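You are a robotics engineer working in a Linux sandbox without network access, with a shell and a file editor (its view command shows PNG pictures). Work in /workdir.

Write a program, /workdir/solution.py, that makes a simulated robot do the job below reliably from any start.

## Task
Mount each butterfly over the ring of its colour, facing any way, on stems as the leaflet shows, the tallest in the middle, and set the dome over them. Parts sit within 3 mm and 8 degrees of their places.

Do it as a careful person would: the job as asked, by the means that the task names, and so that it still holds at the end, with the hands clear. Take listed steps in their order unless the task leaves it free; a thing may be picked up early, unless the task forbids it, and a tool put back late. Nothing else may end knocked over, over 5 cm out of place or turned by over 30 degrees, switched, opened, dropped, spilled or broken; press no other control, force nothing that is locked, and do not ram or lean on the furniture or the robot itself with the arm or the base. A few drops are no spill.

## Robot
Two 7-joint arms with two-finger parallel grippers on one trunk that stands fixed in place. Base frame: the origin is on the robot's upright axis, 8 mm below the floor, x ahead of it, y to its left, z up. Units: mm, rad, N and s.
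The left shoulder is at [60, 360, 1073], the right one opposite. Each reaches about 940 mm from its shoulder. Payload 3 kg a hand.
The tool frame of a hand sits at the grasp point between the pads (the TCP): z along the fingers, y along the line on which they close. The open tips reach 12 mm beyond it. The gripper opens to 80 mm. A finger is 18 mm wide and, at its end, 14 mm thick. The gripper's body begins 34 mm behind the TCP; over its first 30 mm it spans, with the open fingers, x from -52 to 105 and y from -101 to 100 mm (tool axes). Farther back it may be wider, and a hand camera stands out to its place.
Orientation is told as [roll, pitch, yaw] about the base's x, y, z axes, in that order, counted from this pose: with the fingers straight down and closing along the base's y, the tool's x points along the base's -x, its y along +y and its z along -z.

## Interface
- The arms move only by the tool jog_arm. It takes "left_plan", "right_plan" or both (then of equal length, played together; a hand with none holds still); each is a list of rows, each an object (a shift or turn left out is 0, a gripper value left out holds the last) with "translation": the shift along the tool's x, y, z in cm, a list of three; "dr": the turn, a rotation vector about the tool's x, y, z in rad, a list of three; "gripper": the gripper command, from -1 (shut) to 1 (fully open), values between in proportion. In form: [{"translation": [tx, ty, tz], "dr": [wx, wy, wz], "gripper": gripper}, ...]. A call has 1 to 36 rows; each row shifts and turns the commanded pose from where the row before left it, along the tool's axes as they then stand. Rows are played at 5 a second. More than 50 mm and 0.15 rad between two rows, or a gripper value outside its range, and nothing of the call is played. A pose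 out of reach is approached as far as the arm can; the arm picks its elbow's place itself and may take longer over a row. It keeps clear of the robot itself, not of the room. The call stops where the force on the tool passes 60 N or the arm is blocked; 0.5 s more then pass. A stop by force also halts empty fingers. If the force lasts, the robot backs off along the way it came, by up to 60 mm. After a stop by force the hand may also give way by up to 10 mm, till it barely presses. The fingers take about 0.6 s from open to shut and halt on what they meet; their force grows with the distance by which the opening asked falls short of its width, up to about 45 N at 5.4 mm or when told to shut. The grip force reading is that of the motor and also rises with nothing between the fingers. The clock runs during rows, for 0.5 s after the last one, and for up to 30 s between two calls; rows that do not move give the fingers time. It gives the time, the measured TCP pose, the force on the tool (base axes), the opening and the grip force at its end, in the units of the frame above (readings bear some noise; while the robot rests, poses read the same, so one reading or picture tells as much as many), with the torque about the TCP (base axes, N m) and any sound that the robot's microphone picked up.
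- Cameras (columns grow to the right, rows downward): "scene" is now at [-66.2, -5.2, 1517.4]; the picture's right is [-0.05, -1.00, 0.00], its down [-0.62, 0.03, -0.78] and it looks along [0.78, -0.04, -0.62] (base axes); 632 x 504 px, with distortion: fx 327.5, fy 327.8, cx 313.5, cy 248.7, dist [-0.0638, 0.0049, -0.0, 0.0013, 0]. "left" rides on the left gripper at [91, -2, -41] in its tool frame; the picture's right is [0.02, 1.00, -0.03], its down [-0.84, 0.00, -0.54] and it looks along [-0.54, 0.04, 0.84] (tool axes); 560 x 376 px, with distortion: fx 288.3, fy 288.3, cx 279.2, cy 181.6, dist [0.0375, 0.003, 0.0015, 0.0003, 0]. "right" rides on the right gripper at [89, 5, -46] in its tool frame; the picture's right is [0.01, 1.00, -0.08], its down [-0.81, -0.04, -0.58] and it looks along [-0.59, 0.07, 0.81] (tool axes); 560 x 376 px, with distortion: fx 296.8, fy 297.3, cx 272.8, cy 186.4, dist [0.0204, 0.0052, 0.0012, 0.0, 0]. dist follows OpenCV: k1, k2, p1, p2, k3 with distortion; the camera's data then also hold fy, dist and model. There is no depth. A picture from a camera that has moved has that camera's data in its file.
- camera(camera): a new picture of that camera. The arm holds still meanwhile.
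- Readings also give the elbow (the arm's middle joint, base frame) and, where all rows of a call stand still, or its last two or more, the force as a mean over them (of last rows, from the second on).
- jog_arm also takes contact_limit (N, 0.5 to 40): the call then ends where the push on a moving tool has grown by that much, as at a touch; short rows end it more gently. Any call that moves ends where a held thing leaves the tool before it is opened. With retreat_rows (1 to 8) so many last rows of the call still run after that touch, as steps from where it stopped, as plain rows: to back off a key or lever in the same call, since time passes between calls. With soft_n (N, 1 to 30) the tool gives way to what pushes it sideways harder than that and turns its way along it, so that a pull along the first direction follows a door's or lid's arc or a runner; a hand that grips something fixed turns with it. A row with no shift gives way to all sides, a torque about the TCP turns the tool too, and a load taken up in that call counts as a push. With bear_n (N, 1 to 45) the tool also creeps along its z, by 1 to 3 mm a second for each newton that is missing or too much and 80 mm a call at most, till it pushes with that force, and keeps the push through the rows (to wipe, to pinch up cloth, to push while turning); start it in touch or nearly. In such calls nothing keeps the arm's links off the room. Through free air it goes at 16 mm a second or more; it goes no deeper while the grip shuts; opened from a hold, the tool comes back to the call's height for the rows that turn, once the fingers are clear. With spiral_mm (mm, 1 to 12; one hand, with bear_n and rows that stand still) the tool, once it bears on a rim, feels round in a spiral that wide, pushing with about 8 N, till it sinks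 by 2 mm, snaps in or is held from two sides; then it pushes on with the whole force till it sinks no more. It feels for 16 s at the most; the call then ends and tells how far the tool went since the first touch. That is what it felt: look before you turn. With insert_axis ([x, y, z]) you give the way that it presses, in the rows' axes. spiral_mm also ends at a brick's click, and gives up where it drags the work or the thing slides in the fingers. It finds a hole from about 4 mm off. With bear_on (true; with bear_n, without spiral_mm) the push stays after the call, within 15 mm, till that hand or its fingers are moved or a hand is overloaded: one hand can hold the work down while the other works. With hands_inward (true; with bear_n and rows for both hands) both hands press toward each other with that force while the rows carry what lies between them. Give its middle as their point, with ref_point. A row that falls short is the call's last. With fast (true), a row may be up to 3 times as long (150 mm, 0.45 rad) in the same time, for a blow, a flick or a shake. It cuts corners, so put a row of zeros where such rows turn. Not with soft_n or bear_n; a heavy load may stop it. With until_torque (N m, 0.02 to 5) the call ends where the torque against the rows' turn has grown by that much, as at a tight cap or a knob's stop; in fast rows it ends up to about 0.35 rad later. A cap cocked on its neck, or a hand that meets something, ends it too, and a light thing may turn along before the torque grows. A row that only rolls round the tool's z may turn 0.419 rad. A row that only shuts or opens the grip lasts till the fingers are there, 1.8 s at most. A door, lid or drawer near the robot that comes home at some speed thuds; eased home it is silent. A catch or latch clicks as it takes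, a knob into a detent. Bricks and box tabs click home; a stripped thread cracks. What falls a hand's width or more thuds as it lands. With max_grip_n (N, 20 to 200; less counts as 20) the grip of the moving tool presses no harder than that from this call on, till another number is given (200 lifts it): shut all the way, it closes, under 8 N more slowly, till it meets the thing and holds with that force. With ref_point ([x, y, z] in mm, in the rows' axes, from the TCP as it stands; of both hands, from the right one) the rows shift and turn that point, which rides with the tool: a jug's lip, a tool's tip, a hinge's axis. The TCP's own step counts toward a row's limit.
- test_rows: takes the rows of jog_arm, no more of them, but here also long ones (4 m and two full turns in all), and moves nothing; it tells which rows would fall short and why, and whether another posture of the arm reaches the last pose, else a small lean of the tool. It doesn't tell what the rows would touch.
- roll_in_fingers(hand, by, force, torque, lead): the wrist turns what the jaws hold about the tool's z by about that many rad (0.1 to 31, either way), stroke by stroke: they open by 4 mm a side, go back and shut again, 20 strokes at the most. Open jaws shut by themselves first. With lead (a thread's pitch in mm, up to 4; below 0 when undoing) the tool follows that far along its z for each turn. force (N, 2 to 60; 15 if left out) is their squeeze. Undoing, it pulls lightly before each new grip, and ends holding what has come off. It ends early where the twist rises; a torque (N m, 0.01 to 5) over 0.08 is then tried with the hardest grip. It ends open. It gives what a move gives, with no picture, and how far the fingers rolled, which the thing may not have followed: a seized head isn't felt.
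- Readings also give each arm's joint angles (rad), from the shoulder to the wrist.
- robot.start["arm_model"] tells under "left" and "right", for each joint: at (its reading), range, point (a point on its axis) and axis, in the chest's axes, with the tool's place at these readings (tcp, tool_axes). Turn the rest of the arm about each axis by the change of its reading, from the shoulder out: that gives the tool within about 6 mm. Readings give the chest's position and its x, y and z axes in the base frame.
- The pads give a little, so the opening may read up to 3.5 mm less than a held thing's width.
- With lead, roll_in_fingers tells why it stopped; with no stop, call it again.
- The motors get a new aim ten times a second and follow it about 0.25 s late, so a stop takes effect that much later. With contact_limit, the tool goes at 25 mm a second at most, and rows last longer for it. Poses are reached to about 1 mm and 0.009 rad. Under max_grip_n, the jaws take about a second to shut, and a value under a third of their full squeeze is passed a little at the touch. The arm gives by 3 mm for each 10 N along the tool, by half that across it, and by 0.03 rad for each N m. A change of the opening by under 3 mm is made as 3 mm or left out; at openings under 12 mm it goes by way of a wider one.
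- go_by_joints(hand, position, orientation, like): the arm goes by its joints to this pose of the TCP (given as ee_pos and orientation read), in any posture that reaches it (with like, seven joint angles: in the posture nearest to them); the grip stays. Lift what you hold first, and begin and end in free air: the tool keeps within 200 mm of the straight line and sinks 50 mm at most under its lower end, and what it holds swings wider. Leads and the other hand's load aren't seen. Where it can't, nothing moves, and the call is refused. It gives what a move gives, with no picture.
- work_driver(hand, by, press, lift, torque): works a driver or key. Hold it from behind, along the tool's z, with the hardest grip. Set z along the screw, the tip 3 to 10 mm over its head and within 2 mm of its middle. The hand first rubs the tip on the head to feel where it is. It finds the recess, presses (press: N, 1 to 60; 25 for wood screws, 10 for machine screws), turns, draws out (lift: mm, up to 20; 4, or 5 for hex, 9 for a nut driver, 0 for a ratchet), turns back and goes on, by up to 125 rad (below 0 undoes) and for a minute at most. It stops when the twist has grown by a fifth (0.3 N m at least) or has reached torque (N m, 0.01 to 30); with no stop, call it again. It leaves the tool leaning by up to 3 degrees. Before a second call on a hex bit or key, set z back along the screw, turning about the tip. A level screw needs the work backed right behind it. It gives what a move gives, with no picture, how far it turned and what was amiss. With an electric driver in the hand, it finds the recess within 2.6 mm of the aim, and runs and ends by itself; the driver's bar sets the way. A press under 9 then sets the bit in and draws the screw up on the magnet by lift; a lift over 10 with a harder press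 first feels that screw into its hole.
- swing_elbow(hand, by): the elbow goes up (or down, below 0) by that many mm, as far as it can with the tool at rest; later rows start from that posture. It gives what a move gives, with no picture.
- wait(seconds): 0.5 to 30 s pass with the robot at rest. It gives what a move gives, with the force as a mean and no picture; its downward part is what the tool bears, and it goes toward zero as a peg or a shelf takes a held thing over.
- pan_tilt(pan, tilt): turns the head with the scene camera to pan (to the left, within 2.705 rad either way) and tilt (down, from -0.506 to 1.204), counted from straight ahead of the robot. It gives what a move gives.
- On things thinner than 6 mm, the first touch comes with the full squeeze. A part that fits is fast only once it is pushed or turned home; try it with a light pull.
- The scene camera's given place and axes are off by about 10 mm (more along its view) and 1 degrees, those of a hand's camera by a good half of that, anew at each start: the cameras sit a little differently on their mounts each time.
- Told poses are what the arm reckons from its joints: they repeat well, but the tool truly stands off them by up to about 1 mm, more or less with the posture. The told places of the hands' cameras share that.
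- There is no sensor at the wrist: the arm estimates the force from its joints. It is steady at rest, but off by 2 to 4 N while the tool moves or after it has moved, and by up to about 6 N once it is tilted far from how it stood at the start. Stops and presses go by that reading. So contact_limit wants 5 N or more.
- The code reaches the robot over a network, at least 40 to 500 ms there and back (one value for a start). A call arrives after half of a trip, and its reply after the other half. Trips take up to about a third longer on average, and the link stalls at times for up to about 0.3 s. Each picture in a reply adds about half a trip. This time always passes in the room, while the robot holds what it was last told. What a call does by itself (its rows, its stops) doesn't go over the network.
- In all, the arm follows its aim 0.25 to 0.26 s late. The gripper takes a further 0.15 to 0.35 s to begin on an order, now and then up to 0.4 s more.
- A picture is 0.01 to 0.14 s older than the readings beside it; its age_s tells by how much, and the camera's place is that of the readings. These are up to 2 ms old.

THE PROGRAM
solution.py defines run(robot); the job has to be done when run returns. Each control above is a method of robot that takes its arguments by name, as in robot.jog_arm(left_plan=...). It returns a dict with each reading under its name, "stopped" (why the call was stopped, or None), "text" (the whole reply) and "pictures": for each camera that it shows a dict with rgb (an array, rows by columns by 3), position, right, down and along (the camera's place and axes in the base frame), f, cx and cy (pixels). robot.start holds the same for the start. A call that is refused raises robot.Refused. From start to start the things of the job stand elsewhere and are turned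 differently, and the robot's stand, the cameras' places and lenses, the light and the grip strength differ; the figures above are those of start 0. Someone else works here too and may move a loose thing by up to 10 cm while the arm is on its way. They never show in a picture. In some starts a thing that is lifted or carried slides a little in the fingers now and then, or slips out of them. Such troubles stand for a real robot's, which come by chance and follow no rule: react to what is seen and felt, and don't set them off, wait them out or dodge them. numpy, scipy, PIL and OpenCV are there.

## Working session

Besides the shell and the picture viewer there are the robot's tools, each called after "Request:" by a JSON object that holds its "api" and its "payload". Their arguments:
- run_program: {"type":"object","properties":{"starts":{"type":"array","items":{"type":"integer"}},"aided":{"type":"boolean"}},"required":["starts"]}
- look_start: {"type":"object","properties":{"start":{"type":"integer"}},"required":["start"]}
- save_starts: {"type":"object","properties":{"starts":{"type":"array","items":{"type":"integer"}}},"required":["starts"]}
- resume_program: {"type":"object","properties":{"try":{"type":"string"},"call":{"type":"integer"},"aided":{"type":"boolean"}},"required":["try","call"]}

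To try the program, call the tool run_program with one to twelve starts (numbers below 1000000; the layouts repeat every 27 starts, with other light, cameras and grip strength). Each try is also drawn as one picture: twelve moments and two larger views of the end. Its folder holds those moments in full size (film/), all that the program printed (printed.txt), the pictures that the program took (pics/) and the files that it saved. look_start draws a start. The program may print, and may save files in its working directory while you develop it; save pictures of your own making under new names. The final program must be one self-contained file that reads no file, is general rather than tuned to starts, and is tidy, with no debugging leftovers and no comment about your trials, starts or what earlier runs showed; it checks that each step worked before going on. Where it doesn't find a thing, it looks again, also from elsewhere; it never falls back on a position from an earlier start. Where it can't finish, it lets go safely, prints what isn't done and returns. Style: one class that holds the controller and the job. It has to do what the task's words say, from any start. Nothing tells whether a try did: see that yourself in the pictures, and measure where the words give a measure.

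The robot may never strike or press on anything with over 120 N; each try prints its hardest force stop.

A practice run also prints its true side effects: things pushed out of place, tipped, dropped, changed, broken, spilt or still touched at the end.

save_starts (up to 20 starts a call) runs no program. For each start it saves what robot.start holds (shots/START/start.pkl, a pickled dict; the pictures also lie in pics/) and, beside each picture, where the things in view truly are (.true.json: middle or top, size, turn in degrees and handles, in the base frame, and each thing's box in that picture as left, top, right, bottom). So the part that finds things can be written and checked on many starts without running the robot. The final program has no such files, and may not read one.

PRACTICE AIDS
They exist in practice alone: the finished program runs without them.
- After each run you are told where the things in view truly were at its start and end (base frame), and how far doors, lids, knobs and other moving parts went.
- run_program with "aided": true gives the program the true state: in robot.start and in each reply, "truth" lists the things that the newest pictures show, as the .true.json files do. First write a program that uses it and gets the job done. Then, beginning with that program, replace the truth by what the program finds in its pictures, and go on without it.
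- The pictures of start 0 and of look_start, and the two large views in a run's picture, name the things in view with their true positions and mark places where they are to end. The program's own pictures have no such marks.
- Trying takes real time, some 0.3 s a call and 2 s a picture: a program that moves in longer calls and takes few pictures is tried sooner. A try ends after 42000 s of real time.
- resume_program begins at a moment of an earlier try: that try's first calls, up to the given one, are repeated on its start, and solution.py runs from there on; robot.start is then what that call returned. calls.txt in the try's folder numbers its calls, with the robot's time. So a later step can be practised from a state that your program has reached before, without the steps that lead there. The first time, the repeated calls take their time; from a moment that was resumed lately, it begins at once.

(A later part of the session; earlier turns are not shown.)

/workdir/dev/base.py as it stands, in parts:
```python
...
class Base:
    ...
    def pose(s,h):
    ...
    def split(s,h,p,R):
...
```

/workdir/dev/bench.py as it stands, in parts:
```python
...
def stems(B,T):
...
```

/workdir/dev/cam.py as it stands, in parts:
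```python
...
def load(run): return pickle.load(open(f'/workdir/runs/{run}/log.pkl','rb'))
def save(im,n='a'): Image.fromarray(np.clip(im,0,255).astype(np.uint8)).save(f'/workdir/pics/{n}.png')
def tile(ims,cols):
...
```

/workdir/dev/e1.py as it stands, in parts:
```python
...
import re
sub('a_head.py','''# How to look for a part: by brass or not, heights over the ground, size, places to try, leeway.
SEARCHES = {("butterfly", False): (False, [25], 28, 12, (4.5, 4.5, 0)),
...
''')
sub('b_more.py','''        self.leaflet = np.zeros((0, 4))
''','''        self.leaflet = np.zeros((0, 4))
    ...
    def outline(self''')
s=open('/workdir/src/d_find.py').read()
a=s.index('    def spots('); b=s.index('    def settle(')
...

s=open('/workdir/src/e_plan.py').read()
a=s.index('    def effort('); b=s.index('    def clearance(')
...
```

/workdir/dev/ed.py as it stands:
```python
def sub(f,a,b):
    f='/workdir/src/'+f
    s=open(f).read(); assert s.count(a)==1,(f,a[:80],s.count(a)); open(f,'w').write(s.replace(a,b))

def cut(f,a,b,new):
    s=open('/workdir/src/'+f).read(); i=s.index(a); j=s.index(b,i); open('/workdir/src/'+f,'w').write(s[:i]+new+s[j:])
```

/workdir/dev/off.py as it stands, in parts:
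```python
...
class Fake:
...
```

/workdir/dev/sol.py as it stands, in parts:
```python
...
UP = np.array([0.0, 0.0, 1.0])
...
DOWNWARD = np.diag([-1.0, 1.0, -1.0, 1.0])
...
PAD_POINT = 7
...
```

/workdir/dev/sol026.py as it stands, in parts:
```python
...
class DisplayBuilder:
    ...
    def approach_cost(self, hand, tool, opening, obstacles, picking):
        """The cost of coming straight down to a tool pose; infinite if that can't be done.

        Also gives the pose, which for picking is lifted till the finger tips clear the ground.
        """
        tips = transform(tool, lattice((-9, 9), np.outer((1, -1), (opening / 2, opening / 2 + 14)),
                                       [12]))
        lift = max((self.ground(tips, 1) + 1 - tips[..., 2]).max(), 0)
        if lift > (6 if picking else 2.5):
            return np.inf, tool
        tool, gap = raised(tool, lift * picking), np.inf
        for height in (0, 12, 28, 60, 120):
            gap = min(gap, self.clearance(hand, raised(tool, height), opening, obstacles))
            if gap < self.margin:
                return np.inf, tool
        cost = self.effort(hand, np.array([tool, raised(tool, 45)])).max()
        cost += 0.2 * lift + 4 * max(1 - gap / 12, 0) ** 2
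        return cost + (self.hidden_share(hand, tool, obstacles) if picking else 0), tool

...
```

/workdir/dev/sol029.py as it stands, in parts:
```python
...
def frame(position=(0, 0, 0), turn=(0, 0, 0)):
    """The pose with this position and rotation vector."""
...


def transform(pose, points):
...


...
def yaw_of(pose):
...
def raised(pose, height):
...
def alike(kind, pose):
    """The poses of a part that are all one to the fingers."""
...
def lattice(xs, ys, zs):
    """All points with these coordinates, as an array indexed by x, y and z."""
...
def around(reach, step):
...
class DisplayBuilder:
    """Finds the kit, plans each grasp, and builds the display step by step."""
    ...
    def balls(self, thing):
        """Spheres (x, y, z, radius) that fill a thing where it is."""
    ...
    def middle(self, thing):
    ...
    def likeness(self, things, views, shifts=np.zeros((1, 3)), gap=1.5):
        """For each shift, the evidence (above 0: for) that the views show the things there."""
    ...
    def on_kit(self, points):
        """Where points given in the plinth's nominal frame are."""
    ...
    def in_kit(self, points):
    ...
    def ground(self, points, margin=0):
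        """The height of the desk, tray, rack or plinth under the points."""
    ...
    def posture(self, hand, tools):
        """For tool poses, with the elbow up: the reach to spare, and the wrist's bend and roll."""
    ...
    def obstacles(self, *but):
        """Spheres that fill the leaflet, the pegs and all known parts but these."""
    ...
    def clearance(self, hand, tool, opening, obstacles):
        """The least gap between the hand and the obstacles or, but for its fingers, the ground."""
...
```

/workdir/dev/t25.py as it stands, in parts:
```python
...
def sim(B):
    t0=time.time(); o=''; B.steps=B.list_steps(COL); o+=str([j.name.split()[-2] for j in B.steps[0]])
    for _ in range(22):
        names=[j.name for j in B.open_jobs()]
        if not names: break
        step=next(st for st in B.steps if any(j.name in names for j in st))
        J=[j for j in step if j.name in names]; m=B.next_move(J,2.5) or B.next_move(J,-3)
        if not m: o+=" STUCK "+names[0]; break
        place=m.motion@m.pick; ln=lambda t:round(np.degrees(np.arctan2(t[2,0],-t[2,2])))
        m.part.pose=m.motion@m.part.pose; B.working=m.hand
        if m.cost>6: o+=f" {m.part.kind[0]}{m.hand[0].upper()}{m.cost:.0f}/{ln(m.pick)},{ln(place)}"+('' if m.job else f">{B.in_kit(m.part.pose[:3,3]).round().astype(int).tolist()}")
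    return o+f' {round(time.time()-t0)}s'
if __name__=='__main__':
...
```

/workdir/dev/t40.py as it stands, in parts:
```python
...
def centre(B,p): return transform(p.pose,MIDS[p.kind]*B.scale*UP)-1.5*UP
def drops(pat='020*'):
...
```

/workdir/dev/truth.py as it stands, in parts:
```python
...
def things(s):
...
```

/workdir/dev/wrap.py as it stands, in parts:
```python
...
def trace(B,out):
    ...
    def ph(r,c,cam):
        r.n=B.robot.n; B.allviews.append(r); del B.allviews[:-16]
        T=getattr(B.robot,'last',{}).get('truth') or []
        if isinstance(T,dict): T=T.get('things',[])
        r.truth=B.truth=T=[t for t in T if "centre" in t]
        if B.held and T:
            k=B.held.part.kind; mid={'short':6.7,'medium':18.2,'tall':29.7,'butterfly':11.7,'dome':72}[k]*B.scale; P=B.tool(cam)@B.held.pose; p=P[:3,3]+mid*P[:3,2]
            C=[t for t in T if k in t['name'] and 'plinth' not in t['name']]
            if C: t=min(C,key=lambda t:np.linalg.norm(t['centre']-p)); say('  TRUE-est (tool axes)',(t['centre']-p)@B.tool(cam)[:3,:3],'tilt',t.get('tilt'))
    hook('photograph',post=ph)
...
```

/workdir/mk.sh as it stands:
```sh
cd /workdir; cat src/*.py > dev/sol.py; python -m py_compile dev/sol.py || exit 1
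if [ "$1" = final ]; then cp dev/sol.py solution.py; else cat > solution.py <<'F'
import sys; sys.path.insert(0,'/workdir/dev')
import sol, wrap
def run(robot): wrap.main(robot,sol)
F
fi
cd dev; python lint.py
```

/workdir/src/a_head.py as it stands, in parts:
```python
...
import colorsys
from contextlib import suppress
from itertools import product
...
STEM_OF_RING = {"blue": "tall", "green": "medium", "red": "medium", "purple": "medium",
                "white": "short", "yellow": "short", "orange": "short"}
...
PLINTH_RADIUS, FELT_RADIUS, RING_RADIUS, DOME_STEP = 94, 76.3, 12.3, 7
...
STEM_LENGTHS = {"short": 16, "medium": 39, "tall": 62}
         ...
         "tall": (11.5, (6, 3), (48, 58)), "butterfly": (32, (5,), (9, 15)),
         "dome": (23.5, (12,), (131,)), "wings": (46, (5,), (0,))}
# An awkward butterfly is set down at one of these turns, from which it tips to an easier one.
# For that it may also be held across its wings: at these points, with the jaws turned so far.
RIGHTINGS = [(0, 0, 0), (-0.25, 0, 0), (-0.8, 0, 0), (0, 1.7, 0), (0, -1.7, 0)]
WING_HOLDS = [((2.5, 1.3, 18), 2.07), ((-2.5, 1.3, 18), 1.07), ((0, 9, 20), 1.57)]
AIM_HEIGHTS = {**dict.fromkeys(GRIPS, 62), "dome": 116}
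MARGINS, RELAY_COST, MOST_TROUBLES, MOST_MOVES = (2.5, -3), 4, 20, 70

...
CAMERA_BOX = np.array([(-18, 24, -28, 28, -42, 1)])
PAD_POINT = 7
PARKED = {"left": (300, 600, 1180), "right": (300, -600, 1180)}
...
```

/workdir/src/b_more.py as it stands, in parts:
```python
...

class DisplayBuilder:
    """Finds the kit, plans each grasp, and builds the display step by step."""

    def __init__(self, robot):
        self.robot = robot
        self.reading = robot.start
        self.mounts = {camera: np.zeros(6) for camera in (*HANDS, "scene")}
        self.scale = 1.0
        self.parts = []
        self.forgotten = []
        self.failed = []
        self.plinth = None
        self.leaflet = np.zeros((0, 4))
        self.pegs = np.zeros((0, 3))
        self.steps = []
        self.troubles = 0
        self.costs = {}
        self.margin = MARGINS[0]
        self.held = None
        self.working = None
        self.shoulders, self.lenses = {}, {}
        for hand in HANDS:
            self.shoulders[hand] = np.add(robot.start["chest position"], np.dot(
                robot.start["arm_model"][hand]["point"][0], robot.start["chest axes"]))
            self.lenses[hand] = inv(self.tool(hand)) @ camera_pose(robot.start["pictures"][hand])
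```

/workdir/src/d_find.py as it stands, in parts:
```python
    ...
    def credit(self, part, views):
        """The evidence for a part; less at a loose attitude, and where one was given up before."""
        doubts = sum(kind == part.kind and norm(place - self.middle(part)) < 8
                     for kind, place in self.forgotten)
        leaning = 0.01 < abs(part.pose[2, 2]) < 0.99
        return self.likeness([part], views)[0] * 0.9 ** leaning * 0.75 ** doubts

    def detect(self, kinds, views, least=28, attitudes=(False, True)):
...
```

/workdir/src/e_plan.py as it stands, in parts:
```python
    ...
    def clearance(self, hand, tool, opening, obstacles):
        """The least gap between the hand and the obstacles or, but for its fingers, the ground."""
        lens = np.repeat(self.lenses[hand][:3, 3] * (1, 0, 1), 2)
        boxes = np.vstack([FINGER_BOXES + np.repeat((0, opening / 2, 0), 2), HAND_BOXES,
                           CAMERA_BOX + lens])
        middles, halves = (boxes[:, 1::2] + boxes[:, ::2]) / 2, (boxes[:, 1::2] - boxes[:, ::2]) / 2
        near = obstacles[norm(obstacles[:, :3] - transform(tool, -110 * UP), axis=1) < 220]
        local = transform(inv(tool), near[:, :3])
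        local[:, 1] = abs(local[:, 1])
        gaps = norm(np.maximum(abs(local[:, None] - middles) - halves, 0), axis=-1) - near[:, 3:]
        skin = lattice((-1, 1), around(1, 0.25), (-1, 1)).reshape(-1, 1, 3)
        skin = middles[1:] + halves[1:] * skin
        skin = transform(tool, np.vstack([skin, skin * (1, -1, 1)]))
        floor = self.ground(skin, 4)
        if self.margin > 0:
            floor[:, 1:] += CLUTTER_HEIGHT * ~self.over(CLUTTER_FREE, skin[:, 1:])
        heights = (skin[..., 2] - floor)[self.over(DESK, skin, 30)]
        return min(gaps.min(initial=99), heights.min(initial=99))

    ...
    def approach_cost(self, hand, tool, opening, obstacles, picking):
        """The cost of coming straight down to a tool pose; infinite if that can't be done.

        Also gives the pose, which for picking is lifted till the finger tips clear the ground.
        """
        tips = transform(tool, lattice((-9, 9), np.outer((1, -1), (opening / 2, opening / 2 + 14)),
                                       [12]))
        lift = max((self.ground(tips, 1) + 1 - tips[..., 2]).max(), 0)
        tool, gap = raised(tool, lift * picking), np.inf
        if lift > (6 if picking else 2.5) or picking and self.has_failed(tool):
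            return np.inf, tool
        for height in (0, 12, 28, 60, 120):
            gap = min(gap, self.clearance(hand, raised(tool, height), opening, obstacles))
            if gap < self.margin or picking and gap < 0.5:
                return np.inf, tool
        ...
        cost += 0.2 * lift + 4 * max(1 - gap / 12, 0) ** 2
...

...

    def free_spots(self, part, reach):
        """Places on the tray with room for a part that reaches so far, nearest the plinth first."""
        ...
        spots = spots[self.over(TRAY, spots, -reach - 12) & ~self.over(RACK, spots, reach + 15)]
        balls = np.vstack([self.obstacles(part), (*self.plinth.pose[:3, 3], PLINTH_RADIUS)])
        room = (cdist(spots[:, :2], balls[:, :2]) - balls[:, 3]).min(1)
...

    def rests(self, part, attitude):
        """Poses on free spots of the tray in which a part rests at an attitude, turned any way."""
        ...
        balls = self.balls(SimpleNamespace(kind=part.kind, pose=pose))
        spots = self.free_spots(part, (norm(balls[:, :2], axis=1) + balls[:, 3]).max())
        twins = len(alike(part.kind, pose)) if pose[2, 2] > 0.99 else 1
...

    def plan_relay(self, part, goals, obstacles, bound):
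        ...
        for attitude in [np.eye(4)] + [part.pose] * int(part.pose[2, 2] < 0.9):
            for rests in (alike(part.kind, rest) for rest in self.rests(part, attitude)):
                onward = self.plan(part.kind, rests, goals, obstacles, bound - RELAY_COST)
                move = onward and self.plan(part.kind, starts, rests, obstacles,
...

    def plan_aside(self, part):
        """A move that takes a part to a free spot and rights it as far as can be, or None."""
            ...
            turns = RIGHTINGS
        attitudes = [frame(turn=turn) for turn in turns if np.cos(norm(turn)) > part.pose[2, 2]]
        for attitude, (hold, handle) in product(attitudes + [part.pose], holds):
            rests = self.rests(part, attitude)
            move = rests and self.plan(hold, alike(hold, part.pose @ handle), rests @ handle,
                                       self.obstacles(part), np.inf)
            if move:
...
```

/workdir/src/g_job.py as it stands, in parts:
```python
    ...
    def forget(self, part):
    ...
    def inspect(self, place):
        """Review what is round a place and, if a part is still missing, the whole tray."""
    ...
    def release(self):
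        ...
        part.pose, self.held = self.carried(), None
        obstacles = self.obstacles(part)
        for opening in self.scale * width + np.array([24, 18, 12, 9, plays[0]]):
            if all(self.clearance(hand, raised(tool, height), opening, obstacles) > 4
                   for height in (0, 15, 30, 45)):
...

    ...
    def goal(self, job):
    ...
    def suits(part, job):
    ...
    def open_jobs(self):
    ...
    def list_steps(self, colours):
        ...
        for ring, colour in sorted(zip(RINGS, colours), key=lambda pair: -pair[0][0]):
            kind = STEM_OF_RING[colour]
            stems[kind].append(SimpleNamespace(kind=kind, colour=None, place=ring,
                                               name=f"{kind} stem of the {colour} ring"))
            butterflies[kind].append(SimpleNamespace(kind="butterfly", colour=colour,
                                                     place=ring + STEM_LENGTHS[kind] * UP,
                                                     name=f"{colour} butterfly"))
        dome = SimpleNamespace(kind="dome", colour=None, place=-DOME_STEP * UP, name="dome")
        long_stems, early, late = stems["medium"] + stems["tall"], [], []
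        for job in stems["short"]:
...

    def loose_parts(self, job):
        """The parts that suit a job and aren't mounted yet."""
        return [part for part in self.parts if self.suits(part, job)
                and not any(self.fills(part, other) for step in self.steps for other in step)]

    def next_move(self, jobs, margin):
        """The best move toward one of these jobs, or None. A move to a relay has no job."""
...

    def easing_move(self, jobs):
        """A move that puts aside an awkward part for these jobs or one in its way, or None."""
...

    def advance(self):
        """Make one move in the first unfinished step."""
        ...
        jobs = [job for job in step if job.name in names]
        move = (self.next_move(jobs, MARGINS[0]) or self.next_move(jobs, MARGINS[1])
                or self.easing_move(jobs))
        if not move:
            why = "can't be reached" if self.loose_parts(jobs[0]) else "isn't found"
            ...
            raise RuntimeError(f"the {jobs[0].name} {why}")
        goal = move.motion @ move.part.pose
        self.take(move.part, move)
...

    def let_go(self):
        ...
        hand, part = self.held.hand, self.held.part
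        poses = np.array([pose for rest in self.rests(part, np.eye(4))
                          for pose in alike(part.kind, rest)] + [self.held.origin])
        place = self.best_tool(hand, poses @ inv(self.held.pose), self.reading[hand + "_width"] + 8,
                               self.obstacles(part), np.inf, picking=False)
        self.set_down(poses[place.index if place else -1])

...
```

```bash
cd /workdir/dev && grep -l "2715\|%27==23" *.py; ls ../shots | awk '$1%27==23' | tr '\n' ' '; cat $(grep -l "2715\|%27==23" *.py | tail -1) | head -30; cat t40.py | head -30
```

```text
23 2723 2750 2777 2804 2831 2858 2885 2912 2939 2966 2993 3020 3047 3074 50 77 from off import *
KN={'short':'short','medium':'medium','tall':'tall','butterfly':'enamel','dome':'dome'}
def centre(B,p): return transform(p.pose,MIDS[p.kind]*B.scale*UP)-1.5*UP
def drops(pat='020*'):
    for d in sorted(glob.glob('/workdir/runs/'+pat)):
        seen=[]
        for f in sorted(glob.glob(d+'/drop*.pkl'),key=lambda f:int(f.split('drop')[1][:-4])):
            st,V=pickle.load(open(f,'rb')); B=DisplayBuilder(Fake([{'read':{}}])); B.__dict__.update(st); T=[]
            for t in B.truth:
                k=[k for k in KN if KN[k] in t['name']]
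                if k and not any(norm(np.subtract(t['centre'],u['centre']))<4 for u in T) and not any(p.kind==k[0] and norm(centre(B,p)-t['centre'])<7 for p in B.parts): t['kind']=k[0]; T.append(t)
            new=[t for t in T if t['kind']==B.lost.kind and not any(norm(np.subtract(t['centre'],u['centre']))<7 for u in seen)]; seen+=T
            yield d[-3:]+'/'+f.split('drop')[1][:-4],B,V,T,new
if __name__=='__main__':
    o={}
    for name,B,V,T,new in drops():
        o.setdefault(B.lost.kind,[]).append(name+' '+' '.join(f"t{t['tilt']} {B.in_kit(t['centre']).round().astype(int).tolist()}" for t in new))
    for k in o: print(k,'; '.join(o[k]))
```

```bash
cd /workdir/dev && grep -l "2723" *.py; cat $(grep -l "2723" *.py | tail -1) | head -30; sed -n 1,30p t13.py
```

```text
t37.py
from off import *
print({t['name'] for t in things(2723)})
B=DisplayBuilder(Fake([{'read':{}}])); B.__dict__.update(pickle.load(open('/tmp/B23.pkl','rb')))
p=[p for p in B.parts if p.pose[2,2]<.5][0]; ob=B.obstacles(p); print(B.leaflet[0])
for s in [23,50,77,2723, 2750, 2777, 2804, 2831, 2858, 2885, 2912, 2939, 2966, 2993, 3047, 3074]:
    t=[t for t in things(s) if 'short' in t['name'] and t['tilt']>50][0]; y=np.radians((t['yaw']+90+90)%180-90)+np.pi
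    p.pose=frame(np.add(t['centre'],(-1,1,.7)),y*UP)@frame(turn=(0,np.pi/2,0))@frame(-6.5*UP); R=[]
    for h in (11,14,18,22,26):
      for tt in range(-150,151,3):
        g=frame(B.scale*h*UP,(0,np.radians(tt),0))@DOWNWARD@frame(-PAD_POINT*UP)
        for T in alike('short',p.pose)@g:
            if T[2,2]>-.5 or T[2,0]>0: continue
            tips=transform(T,lattice((-9,9),(-9,9),[12])); T=raised(T,max((B.ground(tips,1)+1-tips[...,2]).max(),0)); sp,be,ro=B.posture('right',T)
            if be>.25:
                g1=min(B.clearance('right',raised(T,z),17,ob[:len(B.leaflet)]) for z in (0,12,28,60)); g2=B.clearance('right',T,17,ob[len(B.leaflet):])
                R.append((round(min(sp,g2)),h,round(np.degrees(np.arctan2(T[2,0],-T[2,2]))),round(sp),round(g2),round(g1)))
    ok=[r for r in R if r[0]>0]
    print(s,t['centre'][:2],t['yaw'],max(R),max(ok,key=lambda r:r[-1]) if ok else None)
from off import *
PEG=np.array([(-69,-385),(5,-346),(-69,-306),(5,-267),(-69,-227),(5,-188),(-69,-149)])
def world(s):
    T=things(s); B=DisplayBuilder(Fake([{'read':{}}])); g=lambda n:[t for t in T if n in t['name']]
    F=np.array(sorted([t['centre'][:2] for t in g('enamel')],key=lambda x:x[1]))
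    a=PEG@[1,1j]; b=F@[1,1j]; k=np.vdot(a-a.mean(),b-b.mean())/np.vdot(a-a.mean(),a-a.mean()); o=b.mean()-k*a.mean()
    B.scale=sc=abs(k); z=g('enamel')[0]['foot_top_z'][0]+15.3*sc
    B.plinth=SimpleNamespace(kind='plinth',pose=frame((o.real,o.imag,z),np.angle(k)*UP))
    B.leaflet=leaflet_balls(B.on_kit((140,-250,-34.5)),B.on_kit((140,170,-34.5)))
    for t in T:
        n=t['name'].split()[0]; p=(*t['centre'][:2],t['foot_top_z'][0])
        if n in STEM_LENGTHS and t['tilt']<45: B.parts.append(SimpleNamespace(kind=n,pose=raised(frame(p),12*sc)))
        if n=='enamel': B.parts.append(SimpleNamespace(kind='butterfly',pose=frame(p,np.radians(t['yaw'])*UP)))
        if n=='display': B.parts.append(SimpleNamespace(kind='dome',pose=frame(np.array(t['centre'])-72*sc*UP)))
    return B
if __name__=='__main__':
  for s in range(1,28):
    try: B=world(s)
    except Exception as e: print(s,'skip');continue
    t0=time.time(); o=''
    for kind,rings,h in (('medium',(1,3,5),0),('tall',(0,),0),('short',(6,2,4),0),('butterfly',(6,2,4),16),('butterfly',(1,3,5),39),('butterfly',(0,),62),('dome',(0,),-8)):
        for r in rings:
            goal=frame(B.on_kit(RINGS[r]+h*UP)); C=[p for p in B.parts if p.kind==kind and not hasattr(p,'done')]
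            if kind=='butterfly': C=C[:1]
            if not C: continue
            P=[q for q in (B.plan(p,p.pose,goal) for p in C) if q]
            if P:
                q=min(P,key=lambda q:q.cost); p=q.part; B.working=q.hand; o+=f" {kind[0]}{q.hand[0].upper()}{q.cost:.0f}/{np.degrees(np.arctan2(-q.grip[0,2],-q.grip[2,2])):.0f}"
            else: p=C[0]; o+=f" {kind[0]}XXX"
            p.pose=goal; p.done=1
```

```bash
cd /workdir/dev && cat > t50.py <<'E'
from off import *
B=DisplayBuilder(Fake([{'read':{}}])); B.__dict__.update(pickle.load(open('/tmp/B23.pkl','rb')))
p=[p for p in B.parts if p.pose[2,2]<.5][0]; ob=B.obstacles(p); print(B.leaflet[0],B.leaflet[-1],B.in_kit(p.pose[:3,3]),np.degrees(yaw_of(B.plinth.pose)),B.in_kit(B.leaflet[[0,-1],:3])); B.margin=-3
for s in [23,50,77,2723, 2750, 2777, 2804, 2831, 2858, 2885, 2912, 2939, 2966, 2993, 3047, 3074]:
    t=[t for t in things(s) if 'short' in t['name'] and t['tilt']>50][0]; y=np.radians((t['yaw']+90+90)%180-90)+np.pi
    p.pose=frame(np.add(t['centre'],(-1,1,.7)),y*UP)@frame(turn=(0,np.pi/2,0))@frame(-6.5*UP); o=[]
    mid=transform(p.pose,7*UP)
    for name,op,yaws in (('side',17,[y]),('ends',46,[y+np.pi/2]),('any',0,np.arange(0,3.1,.2))):
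      R=[]
      for yw in yaws:
       for tt in range(-60,61,4):
        for T in alike('x',frame(mid,yw*UP))@frame(turn=(0,np.radians(tt),0))@DOWNWARD@frame(-PAD_POINT*UP):
            tips=transform(T,lattice((-9,9),(-9,9),[12])); T=raised(T,max((B.ground(tips,1)+1+10*(op==0)-tips[...,2]).max(),0)); sp,be,ro=B.posture('right',T)
            if be>.25 and -1.8<ro<3.4 and sp>-30:
                g=min(B.clearance('right',raised(T,z),op,ob) for z in (0,12,28,60)); R.append((round(min(sp,g)),round(sp),round(g),tt))
      o.append((name,max(R,default=None)))
    print(s,t['centre'][:2],round(np.degrees(y))-180,*o)
E
python t50.py
```

```text
[ 930.5 -213.1  813.4   14. ] [1117.1  137.7 1059.5   14. ] [ 154.5 -250.3  -26.8] -9.508202051564995 [[ 183.7 -220.2  -33.3]
 [ 313.9  168.8  220.7]]
23 [905.0, -239.0] -6 ('side', (3, 8, 3, -20)) ('ends', None) ('any', (14, 25, 14, 40))
50 [915.0, -241.0] -6 ('side', (-3, 29, -3, 36)) ('ends', None) ('any', (10, 24, 10, 44))
77 [943.0, -237.0] 1 ('side', (-14, 10, -14, 40)) ('ends', None) ('any', (-6, 0, -6, 60))
2723 [935.0, -244.0] 11 ('side', (-12, 15, -12, 36)) ('ends', None) ('any', (3, 5, 3, 52))
2750 [973.0, -249.0] 19 ('side', (-23, -23, -23, -36)) ('ends', None) ('any', (-11, -11, -2, 60))
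2777 [922.0, -235.0] -9 ('side', (-10, 0, -10, 48)) ('ends', None) ('any', (5, 15, 5, 52))
2804 [920.0, -233.0] -7 ('side', (-8, 14, -8, 44)) ('ends', None) ('any', (5, 20, 5, 44))
2831 [937.0, -228.0] 5 ('side', (-14, 11, -14, 36)) ('ends', None) ('any', (-8, 4, -8, 60))
2858 [960.0, -237.0] 20 ('side', (-16, -16, -14, 52)) ('ends', None) ('any', (-10, -9, -10, 60))
2885 [950.0, -238.0] 10 ('side', (-14, 5, -14, 40)) ('ends', None) ('any', (-6, -5, -6, 60))
2912 [925.0, -242.0] -5 ('side', (-8, 23, -8, 40)) ('ends', None) ('any', (7, 12, 7, 48))
2939 [959.0, -249.0] 26 ('side', (-11, -11, -6, 52)) ('ends', None) ('any', (-7, -7, 0, 52))
2966 [945.0, -237.0] 12 ('side', (-14, 9, -14, 40)) ('ends', None) ('any', (-7, 7, -7, 44))
2993 [907.0, -237.0] -2 ('side', (2, 7, 2, -20)) ('ends', None) ('any', (14, 23, 14, 40))
3047 [937.0, -229.0] 26 ('side', (-14, -1, -14, 48)) ('ends', None) ('any', (-7, 4, -7, 60))
3074 [930.0, -237.0] 2 ('side', (-14, 18, -14, 36)) ('ends', None) ('any', (2, 9, 2, 56))
```

```bash
cd /workdir/dev && cat > /tmp/e.py <<'E'
from ed import *
sub('a_head.py','''"wings": (46, (5,), (0,))}
# An awkward butterfly is set down at one of these turns, from which it tips to an easier one.
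# For that it may also be held across its wings: at these points, with the jaws turned so far.
''','''"wings": (46, (5,), (0,)),
         "short ends": (37.5, (4,), (0, 5, -5)), "medium ends": (60.5, (4,), (0, 5, -5))}
# Other holds for putting an awkward part aside: the grip, and its place and turn on the part.
HOLDS = {"butterfly": [("wings", (2.5, 1.3, 18), 2.07 * UP), ("wings", (-2.5, 1.3, 18), 1.07 * UP),
                       ("wings", (0, 9, 20), 1.57 * UP)],
         "short": [("short ends", 6.7 * UP, (1.57, 0, 0))],
         "medium": [("medium ends", 18.2 * UP, (1.57, 0, 0))], "tall": []}
# An awkward butterfly is set down at one of these turns, from which it tips to an easier one.
''')
cut('a_head.py','WING_HOLDS = ','AIM_HEIGHTS','')
sub('a_head.py','MARGINS, RELAY_COST, MOST_TROUBLES, MOST_MOVES = (2.5, -3), 4, 20, 70','''# Gaps that the hand keeps from things: by choice, where it is tight, and as a last resort.
ROOMY, TIGHT, BRUSHING = 2.5, 0.5, -3
RELAY_COST, MOST_TROUBLES, MOST_MOVES = 4, 20, 80''')
sub('b_more.py','MARGINS[0]','ROOMY')
sub('b_more.py','''        self.failed = []
''','''        self.failed = []
        self.eased = []
''')
sub('e_plan.py','if gap < self.margin or picking and gap < 0.5:','if gap < self.margin:')
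sub('e_plan.py','if self.margin > 0:','if self.margin == ROOMY:')
cut('e_plan.py','    def plan_aside','        attitudes = ','''    def plan_aside(self, part, obstacles):
        """A move that takes a part to a free spot and rights it as far as can be, or None."""
        holds = [(part.kind, np.eye(4))] + [(hold, frame(*at)) for hold, *at in HOLDS[part.kind]]
        turns = RIGHTINGS if part.kind == "butterfly" else RIGHTINGS[:1]
''')
sub('e_plan.py','''            rests = self.rests(part, attitude)
''','''            rests = self.rests(part, attitude, obstacles)
''')
sub('e_plan.py','''                                       self.obstacles(part), np.inf)''','''                                       obstacles, np.inf)''')
sub('e_plan.py','def free_spots(self, part, reach):','def free_spots(self, reach, obstacles):')
sub('e_plan.py','np.vstack([self.obstacles(part), (*self','np.vstack([obstacles, (*self')
sub('e_plan.py','def rests(self, part, attitude):','def rests(self, part, attitude, obstacles):')
sub('e_plan.py','self.free_spots(part, (norm(balls[:, :2], axis=1) + balls[:, 3]).max())','self.free_spots((norm(balls[:, :2], axis=1) + balls[:, 3]).max(), obstacles)')
sub('e_plan.py','''            for rests in (alike(part.kind, rest) for rest in self.rests(part, attitude)):
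''','''            for rest in self.rests(part, attitude, obstacles):
                rests = alike(part.kind, rest)
''')
sub('g_job.py','''        poses = np.array([pose for rest in self.rests(part, np.eye(4))
''','''        obstacles = self.obstacles(part)
        poses = np.array([pose for rest in self.rests(part, np.eye(4), obstacles)
''')
sub('g_job.py','''                               self.obstacles(part), np.inf, picking=False)''','''                               obstacles, np.inf, picking=False)''')
cut('g_job.py','    def easing_move','    def advance','''    def easing_move(self, jobs, margin):
        """A move that puts aside an awkward part for these jobs or one in its way, or None."""
        self.costs, self.margin = {}, margin
        loose = self.loose_parts(*(job for job in self.open_jobs() if job.kind != "dome"))
        for part in (part for part in self.loose_parts(*jobs) if part.kind != "dome"):
            if sum(part is other for other in self.eased) > 1:
                continue
            move = self.plan_aside(part, self.obstacles(part))
            wish = not move and self.plan_aside(part, self.obstacles(*loose))
            for other in loose if wish else []:
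                gap = min(self.clearance(wish.hand, raised(wish.pick, height), wish.opening,
                                         self.balls(other)) for height in APPROACH)
                if not move and other is not part and gap < margin:
                    room = np.vstack([self.obstacles(other), (*self.middle(part) - 99 * UP, 70)])
                    move = self.plan_aside(other, room)
            if move:
                self.eased.append(move.part)
                return move
        return None

''')
sub('g_job.py','''    def loose_parts(self, job):
        """The parts that suit a job and aren't mounted yet."""
        return [part for part in self.parts if self.suits(part, job)
''','''    def loose_parts(self, *jobs):
        """The parts that suit any of these jobs and aren't mounted yet."""
        return [part for part in self.parts if any(self.suits(part, job) for job in jobs)
''')
sub('g_job.py','''        move = (self.next_move(jobs, MARGINS[0]) or self.next_move(jobs, MARGINS[1])
                or self.easing_move(jobs))
''','''        move = self.any_move(jobs)
''')
sub('g_job.py','''    def advance(self):''','''    def any_move(self, jobs):
        """The most careful move that there is toward one of these jobs, or None."""
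        move = self.next_move(jobs, ROOMY)
        for margin, planner in product((TIGHT, BRUSHING), (self.next_move, self.easing_move)):
            move = move or planner(jobs, margin)
        return move

    def advance(self):''')
sub('e_plan.py','for height in (0, 12, 28, 60, 120):','for height in APPROACH:')
sub('a_head.py','PAD_POINT = 7','PAD_POINT, APPROACH = 7, (0, 12, 28, 60, 120)')
E
PYTHONPATH=. python /tmp/e.py; sh ../mk.sh
cat > t47.py <<'E'
from t40 import *
sel=sys.argv[1:]
def solve(B,p,job):
    t0=time.time(); o=''
    for _ in range(6):
        m=B.any_move([job])
        if not m: o+=' NONE'; break
        ln=lambda t:round(np.degrees(np.arctan2(t[2,0],-t[2,2])))
        o+=f" {'D' if m.job else 'R'}{m.cost:.0f}{'!' if B.margin<0 else '~' if B.margin<1 else ''}({ln(m.pick)},{ln(m.motion@m.pick)})"
        if m.job: break
        m.part.pose=m.motion@m.part.pose; o+=f"{m.hold.split()[-1][0]}{'' if m.part is p else 'N'}t{np.degrees(np.arccos(np.clip(p.pose[2,2],-1,1))):.0f}"
    return f'{round(time.time()-t0)}s'+o
if __name__=='__main__':
  for i,(name,B,V,T,new) in enumerate(drops()):
    if name not in sel and str(i%2) not in sel: continue
    n,P=pickle.load(open('/tmp/d/'+name.replace('/','_'),'rb')); B.reading=B.robot.start
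    for t in new[:1]:
        C=[p for p in P[n:] if p.kind==t['kind'] and norm(centre(B,p)-t['centre'])<5]
        if not C: continue
        p=C[0]; jobs=[j for s in B.steps for j in s]; p.colour=B.lost.colour; k=[i for i,j in enumerate(jobs) if B.suits(p,j)][-1]
        B.parts=P[:n]+[p]
        for j in jobs[:k]:
            L=[q for q in B.loose_parts(j) if q is not p]
            if L: B.forget(L[0])
            B.parts.append(SimpleNamespace(kind=j.kind,colour=j.colour,pose=B.goal(j)))
        for q in B.loose_parts(jobs[k]):
            if q is not p: B.forget(q)
        at=B.in_kit(B.middle(p)).round().astype(int).tolist(); o=solve(B,p,jobs[k])
        if len(o.split())>2 or 'NONE' in o or '!' in o: print(name,p.kind[0],t['tilt'],at,o,flush=True)
E
(timeout 570 python t47.py 0 > /tmp/o0 2>&1 &  timeout 570 python t47.py 1 > /tmp/o1 2>&1; wait); cat /tmp/o0 /tmp/o1 | cut -c1-150
```

```text
1528 lines; long: []
141/4 b 0 [-33, -271, -5] 7s R5~(35,35)wt0 D1(5,5)
145/3 s 90 [65, -118, -16] 21s R16(31,31)st94 D5(-29,65)
145/7 b 46 [29, -215, -7] 29s R5~(2,50)wt0 D1(10,10)
146/0 m 90 [49, -284, -16] 31s NONE
148/0 m 90 [45, -207, -18] 38s R4~(5,5)bNt88 R1~(-10,-10)sNt88 R12(-13,-13)mt88 D3(-23,65)
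148/2 s 90 [27, -125, -16] 21s R14(0,0)st90 D7(-25,65)
148/9 b 58 [-49, -111, -8] 77s NONE
154/0 m 90 [-45, -129, -17] 39s R2~(0,0)bNt87 R0~(0,0)sNt87 R13(-2,-2)mt87 D4(-27,60)
154/3 s 90 [-102, -90, -17] 16s R12(24,24)st94 D4(-29,65)
154/5 b 0 [-27, -38, 18] 29s R2~(0,0)wt0 R2~(0,0)wt0 D5~(40,40)
141/1 t 90 [0, -169, -16] 5s R10(10,10)tt90 D4(-30,60)
141/5 b 0 [2, -56, 18] 8s R2~(-10,-10)wt0 D1(5,5)
141/7 b 175 [19, -143, -17] 30s R5~(35,-48)bt97 R8(7,7)bt97 D3(47,-50)
145/4 b 90 [-20, -315, -7] 77s R1!(0,0)bNt89 R1!(0,0)bNt89 R8!(10,10)bNt89 R7!(54,-21)wt14 D3(-15,-15)
148/1 t 90 [44, -152, -16] 3s D14!(30,-60)
148/3 s 79 [58, -92, -16] 67s NONE
154/1 t 90 [127, -92, -28] 15s NONE
154/4 b 58 [-27, -212, -10] 41s R2~(25,25)wNt57 R11(23,23)bt57 D3(-12,45)
155/2 s 90 [40, -184, -17] 52s R3~(6,6)et88 R11(2,2)st88 D5(-23,65)
155/10 b 90 [-33, -141, -8] 69s R6!(-2,-2)wt88 R4~(43,-31)wt14 D2(0,0)
```

```bash
cd /workdir/dev && cat > /tmp/e.py <<'E'
from ed import *
sub('g_job.py','''                    room = np.vstack([self.obstacles(other), (*self.middle(part) - 99 * UP, 70)])
                    move = self.plan_aside(other, room)
''','''                    # A sphere under the desk keeps the free spots away, but not the hand.
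                    reserved = (*self.middle(part) - 99 * UP, 45)
                    move = self.plan_aside(other, np.vstack([self.obstacles(other), reserved]))
''')
E
PYTHONPATH=. python /tmp/e.py; sh ../mk.sh
cat > t51.py <<'E'
import t47
from t40 import *
ims=[]
def plot(B,p):
    c=B.in_kit(B.middle(p)); g=lattice(c[0]-around(90,.5),c[1]-around(90,.5),[0])[:,:,0]; z=B.ground(B.on_kit(g))-B.plinth.pose[2,3]; im=np.dstack([np.clip(200+4*z,0,255)]*3).astype(np.uint8).copy()
    for bs,col in ((B.obstacles(p),(0,0,255)),(B.balls(p),(255,0,0))):
        for b in bs:
            k=B.in_kit(b[:3])
            if k[2]<60: cv2.circle(im,(int(180+2*(c[1]-k[1])),int(180+2*(c[0]-k[0]))),int(2*b[3]),col,1)
    return im
def solve(B,p,job): ims.append(plot(B,p)); B.margin=.5; print([np.round(B.in_kit(s))[:2].tolist() for s in B.free_spots(28,B.obstacles(p))],B.plinth.pose[:3,3]); return ''
if __name__=='__main__':
    exec(open('t47.py').read().split("if __name__=='__main__':")[1].replace('\n  ','\n'),dict(globals(),sel=sys.argv[1:])); save(tile(ims,4))
E
python t51.py 146/0 148/3 148/9 154/1
```

```text
1529 lines; long: []
[[-70.0, 100.0], [60.0, 130.0], [-10.0, 150.0], [-70.0, 160.0], [-70.0, 220.0], [-70.0, 280.0]] [721.9 137.4 858.9]
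[[-10.0, -130.0], [-70.0, 120.0], [70.0, 130.0]] [719.4  98.7 849.3]
[[-40.0, -120.0], [-70.0, 120.0], [20.0, -140.0], [70.0, 130.0], [-40.0, -190.0], [20.0, -230.0], [-20.0, -300.0], [-30.0, -370.0]] [719.4  98.7 849.3]
[[0.0, 150.0], [-70.0, 150.0], [60.0, 160.0]] [692.2  69.2 848.6]
```

View /workdir/pics/a.png

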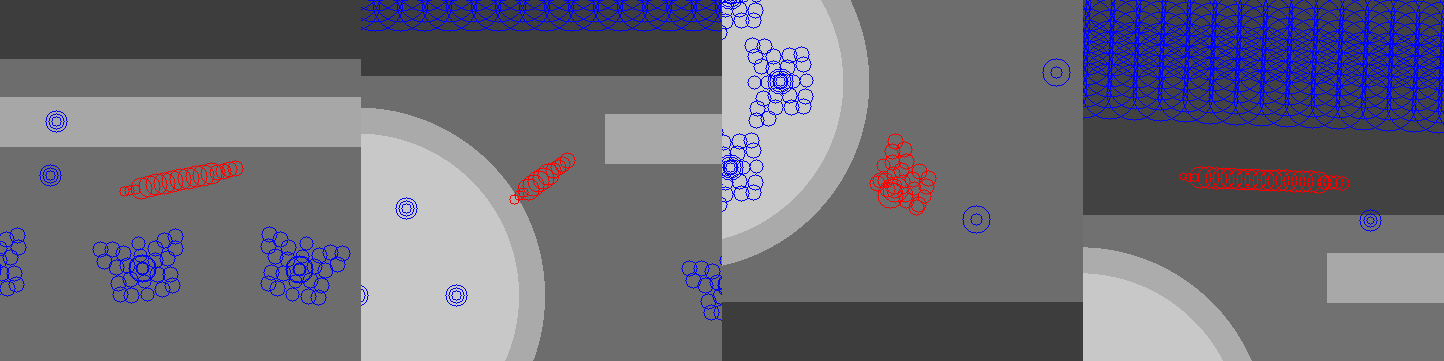

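```bash
cd /workdir/dev && cat > /tmp/e.py <<'E'
from ed import *
cut('g_job.py','    def advance(self):','        goal = move.motion','''    def is_ready(self, job):
        """Whether a job is open, and nothing that goes under it is."""
        places = np.array([other.place for other in self.open_jobs()]) - job.place
        under = (job.kind == "dome") | (norm(places[:, :2], axis=1) < 1) & (places[:, 2] <= 0)
        return under.sum() == 1 and not places[under].any()

    def advance(self):
        """Make one move in the first unfinished step; a step that is stuck waits for the others."""
        steps = [list(filter(self.is_ready, step)) for step in self.steps]
        jobs = min(filter(None, steps), key=lambda jobs: self.stalls.count(jobs[0].name) // 2)
        if jobs[0].kind == "dome":
            self.inspect(self.plinth.pose[:3, 3])
            if len(self.open_jobs()) != 1:
                return
        move = self.any_move(jobs)
        if not move:
            self.stalls.append(jobs[0].name)
            why = "can't be reached" if self.loose_parts(jobs[0]) else "isn't found"
            for part in self.loose_parts(jobs[0]):
                self.forget(part)
                self.inspect(self.middle(part))
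            raise RuntimeError(f"the {jobs[0].name} {why}")
''')
E
PYTHONPATH=. python /tmp/e.py; sh ../mk.sh; grep survey ../runs/029_start170/trace.txt; python - <<'E'
from off import *
P=frame((673.5,117,845),np.radians(-3)*UP)
for k in [(119,131,-30),(118,-110,-28),(65,-389,-14)]: print(transform(P,1.03*np.array(k)).round())
E
python t36.py 029_start170 803,245,814 202 211 50; cp ../pics/a.png /tmp/a1.png;  python t36.py 029_start170 789,-2,816 212 219 50; cp ../pics/a.png /tmp/a2.png; python t36.py 029_start170 719,-287,831 96 200 50; python -c "
import cv2,numpy as np
cv2.imwrite('/workdir/pics/a.png',np.vstack([cv2.imread(f)[:240] for f in ('/tmp/a1.png','/tmp/a2.png','/workdir/pics/a.png')]))"
```

```text
ATTR stalls
1536 lines; long: []
[28 67] survey [] [673.  117.6 847.5] 1.029 missing [] gyrobwp
[803. 245. 814.]
[789.  -3. 816.]
[ 719. -287.  831.]
[(370, 211), (390, 207), (406, 205), (429, 209)] []
[(354, 219), (391, 213), (451, 215), (454, 217)] []
[(151, 190), (182, 188), (343, 113), (349, 97), (368, 111), (443, 99), (448, 109), (470, 101), (548, 125)] []
```

View /workdir/pics/a.png

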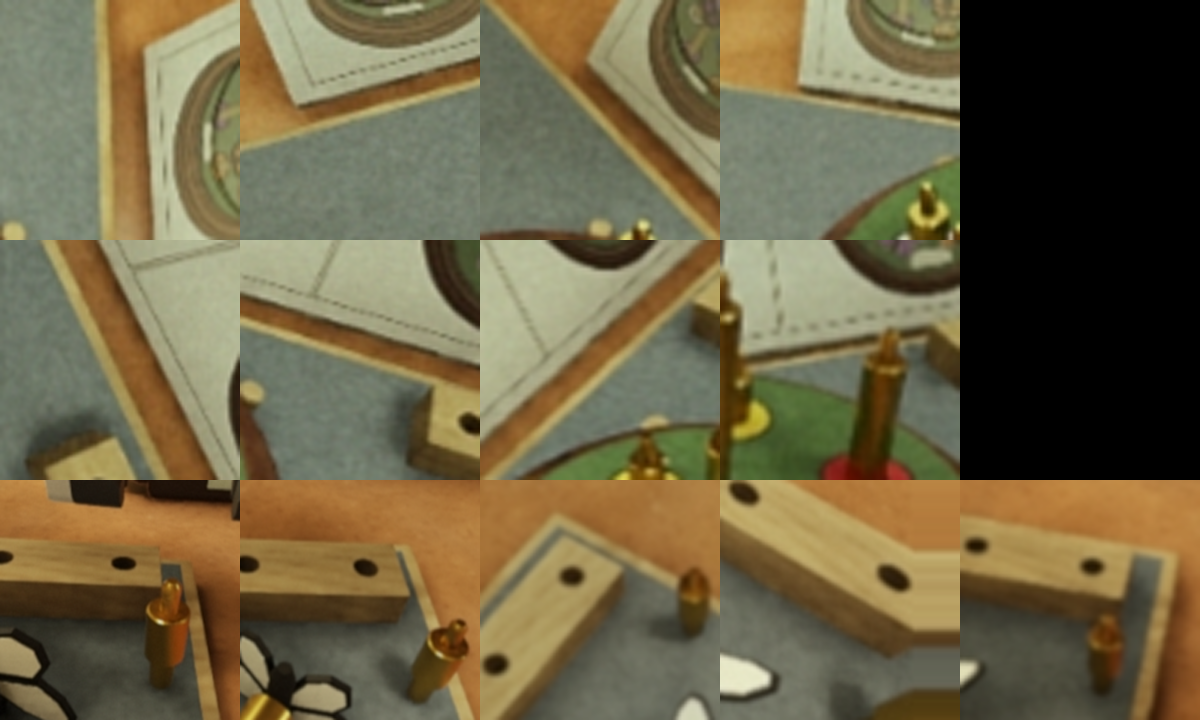

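```bash
cd /workdir/dev && cat > /tmp/e.py <<'E'
from ed import *
cut('g_job.py','    def is_ready','    def advance','')
sub('g_job.py','''        steps = [list(filter(self.is_ready, step)) for step in self.steps]
''','''        names = {job.name for job in self.open_jobs()}
        steps = [[job for job in step if job.name in names and names.isdisjoint(job.needs)]
                 for step in self.steps]
''')
cut('g_job.py','            kind = STEM_OF_RING[colour]','        long_stems, early','''            kind = STEM_OF_RING[colour]
            stem = f"{kind} stem of the {colour} ring"
            stems[kind].append(Job(stem, kind, None, ring, []))
            butterflies[kind].append(Job(f"{colour} butterfly", "butterfly", colour,
                                         ring + STEM_LENGTHS[kind] * UP, [stem]))
        dome = Job("dome", "dome", None, -DOME_STEP * UP,
                   [job.name for step in (*stems.values(), *butterflies.values()) for job in step])
''')
sub('b_more.py','''

class DisplayBuilder''','''
# A part to be mounted at a place in the plinth's frame, once the jobs that it needs are done.
Job = namedtuple("Job", "name kind colour place needs")


class DisplayBuilder''')
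sub('a_head.py','from contextlib','from collections import namedtuple\nfrom contextlib')
sub('b_more.py','''        self.eased = []
''','''        self.eased = []
        self.stalls = []
''')
sub('d_find.py','''        return self.likeness([part], views)[0] * 0.9 ** leaning * 0.75 ** doubts
''','''        score = self.likeness([part], views)[0]
        if part.kind in STEM_LENGTHS and part.pose[2, 2] < 0.99:
            # A strip of wood passes for a lying stem, but it goes on beyond the stem's ends.
            beyond = np.outer((1, -1), (STEM_LENGTHS[part.kind] + 15) * part.pose[:3, 2])
            score -= np.maximum(self.likeness([part], views, beyond), 0).mean()
        return score * 0.9 ** leaning * 0.75 ** doubts
''')
E
PYTHONPATH=. python /tmp/e.py; sh ../mk.sh; cd ..; for s in 183 180; do echo == $s; grep -E "TAKE|!!|detect|FORGET|lower|TRUE|inhand" runs/029_start$s/trace.txt | awk -v s=$s '(s==183&&/TAKE butterfly green/)||(s==180&&/tall part left/){f=1} f' | grep -v "detect.*) $" | sed 's/RuntimeError//; s/(tool axes)//; s/  */ /g' | cut -c1-100 | head -38; done
```

```text
1542 lines; long: []
== 183
[279 724] TAKE butterfly green left cost 1.8 [(0, -77), (0, 30)] [ 4.6 -187.3 -13.9]
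[290 749] TRUE-est [-2.6 -0.4 1.5] tilt 18
[290 749] inhand [0. 0. 0.] [0. 0. 0.] 31.9
[292 754] lower [ 0.6 -0.1 10.7] [1.3, -0.7, -0.2]
[295 756] TRUE-est [-2.6 -0.3 1.6] tilt 17
[295 756] inhand [0. 0. 0.] [0. 0. 0.] 31.9
[297 761] lower [ 1.2 0.1 10.6] [1.6, -1.4, 0.1]
[300 766] lower [ 1. -0.5 2. ] [1.8, -1.1, -0.4]
[304 771] !! mount ("the green butterfly isn't plainly seen in its place")
[308 778] FORGET butterfly [43.1 24.9 39. ]
[330 854] detect 1 butterfly 12 (28,) b[123, 46, -5]L:154
[330 854] TAKE butterfly red right cost 1.5 [(0, 82), (0, 30)] [ -68.9 -147.9 -14.1]
[339 902] TRUE-est [0.7 0.3 3.1] tilt 0
[339 902] inhand [-0.1 0.2 -0.2] [ 0.3 -0.1 0. ] 31.3
[341 908] lower [0.1 0. 1. ] [-0.9, 0.6, 0.0]
[345 912] TAKE butterfly purple right cost 1.7 [(-5, 99), (-5, 30)] [ 4.8 -265.2 -13.8]
[354 929] TRUE-est [1.2 0.9 3.9] tilt 0
[354 929] inhand [0. 0.2 0.4] [ 0.2 -0.1 -0. ] 31.6
[356 934] lower [-0.3 0.5 0.6] [-0.9, 1.0, 1.9]
[360 939] FORGET butterfly [121.4 45.8 -5. ]
[360 939] !! advance ("the green butterfly can't be reached")
[370 992] detect 1 butterfly 4 (60,) b[123, 45, -5]L:106
[370 992] FORGET butterfly [123.1 45.2 -4.9]
[370 992] !! advance ("the green butterfly can't be reached")
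[378 1038] detect 1 butterfly 4 (60,) b[124, 45, -6]L:129
[378 1038] FORGET butterfly [124. 45.2 -5.7]
[378 1038] !! advance ("the green butterfly can't be reached")
[408 1159] detect 1 butterfly 14 (28,) b[122, 45, -5]L:156
[408 1159] FORGET butterfly [122.4 45.4 -4.7]
[408 1159] !! advance ("the green butterfly can't be reached")
[438 1280] detect 1 butterfly 14 (28,) b[124, 45, -5]L:134
[438 1280] FORGET butterfly [123.5 44.6 -4.5]
[438 1280] !! advance ("the green butterfly can't be reached")
[468 1400] detect 1 butterfly 14 (28,) b[128, 48, -19]L:32
[468 1400] FORGET butterfly [128. 47.6 -18.9]
[468 1400] !! advance ("the green butterfly can't be reached")
[498 1518] detect 1 butterfly 14 (28,) b[120, 43, -2]L:141
[498 1518] FORGET butterfly [120.1 43.4 -2.4]
== 180
[84 195] !! go ('the tall part left the fingers')
[92 208] detect 1 tall 4 (60,) t[65, -412, -10]:212
[92 208] TAKE tall right cost 0.3 [(-10, 0), (-10, 30)] [ 65.5 -411.9 -9.7]
[101 249] TRUE-est [ 0.2 -0.5 1.8] tilt 1
[101 249] inhand [ 0.1 -0.1 0.1] [-0.3 0.1 -0. ] 10.6
[103 254] lower [0.2 0.5 0.4] [0.3, 0.9, -1.4]
[107 258] TAKE medium right RELAY cost 0.0 [(1, -9), (1, 51)] [ 109.5 -306.3 -17.5]
[117 286] lower [ 1. -0.7 0.1] [1.1, -0.2, 0.9]
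[120 290] TAKE medium left RELAY cost 11.9 [(-11, -129), (-11, 12)] [ -17.4 -145.9 -5.7]
[132 324] lower [ 0.2 -0.8 0.1] [0.6, 1.2, 1.7]
[135 328] TAKE medium right cost 5.6 [(-41, 12), (65, 190)] [-43.3 165.6 -5.7]
[141 340] FORGET medium [-34.1 164.6 -4.3]
[141 340] !! close_in ("the medium part isn't where it was seen")
[151 363] detect 1 medium 4 (60,) m[-42, 166, -16]L:202
[151 363] TAKE medium right cost 5.1 [(-40, 12), (50, 150)] [-41.7 165.9 -16. ]
[163 419] TRUE-est [-1.8 -0.8 2.8] tilt 1
[163 419] inhand [0. 0.7 0. ] [ 0. -0. 0.] 10.1
[165 422] lower [ 0.2 -0.1 14.2] [1.5, -1.5, -0.3]
[168 425] TRUE-est [-2.1 -1.3 3. ] tilt 1
[168 425] inhand [-7.3 -0.3 6. ] [0. 0. 0.] 10.1
[170 429] lower [-0.4 -0.1 -7.4] [0.4, -0.8, 3.0]
[173 434] lower [ 0.9 -0.4 5.9] [-0.6, 1.4, 0.3]
[176 439] lower [ 0.1 -0.4 -7.3] [2.5, -1.6, 1.6]
[179 444] lower [ 0.4 -0.2 6.1] [1.4, 0.0, -0.2]
[182 449] lower [-0.1 1. 5.9] [1.3, -1.7, 1.0]
[185 454] lower [ 0.1 -0.7 -7.3] [-0.2, -1.9, 3.0]
[188 460] lower [ 0.9 0.1 -7.2] [1.3, -1.3, 0.6]
[191 466] lower [-0.2 0.4 -7.4] [0.9, 0.2, 3.1]
[194 472] lower [-0.5 0.6 -7.4] [0.2, -0.9, 3.7]
[197 474] TRUE-est [ 5.8 -1.4 -3.5] tilt 1
[197 474] inhand [-15.5 -0. 12.6] [0. 0.1 0. ] 10.1
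[199 479] lower [ 0.5 -0.4 -9.2] [0.6, -0.3, -0.5]
[202 484] lower [-0.4 0.5 -8.4] [1.1, -1.3, -1.5]
[205 490] lower [-0.4 0.7 -8.3] [1.6, 1.1, 0.9]
[208 496] lower [-0.5 0.6 -8.5] [1.2, -0.3, -0.7]
[211 501] lower [ 0.6 -0.2 -9.2] [3.4, -0.4, -0.1]
[214 507] lower [ 0.2 -0. -8.5] [1.4, 0.0, 0.5]
[217 512] lower [-0.4 -0.2 -8.8] [1.4, -0.3, 0.4]
```

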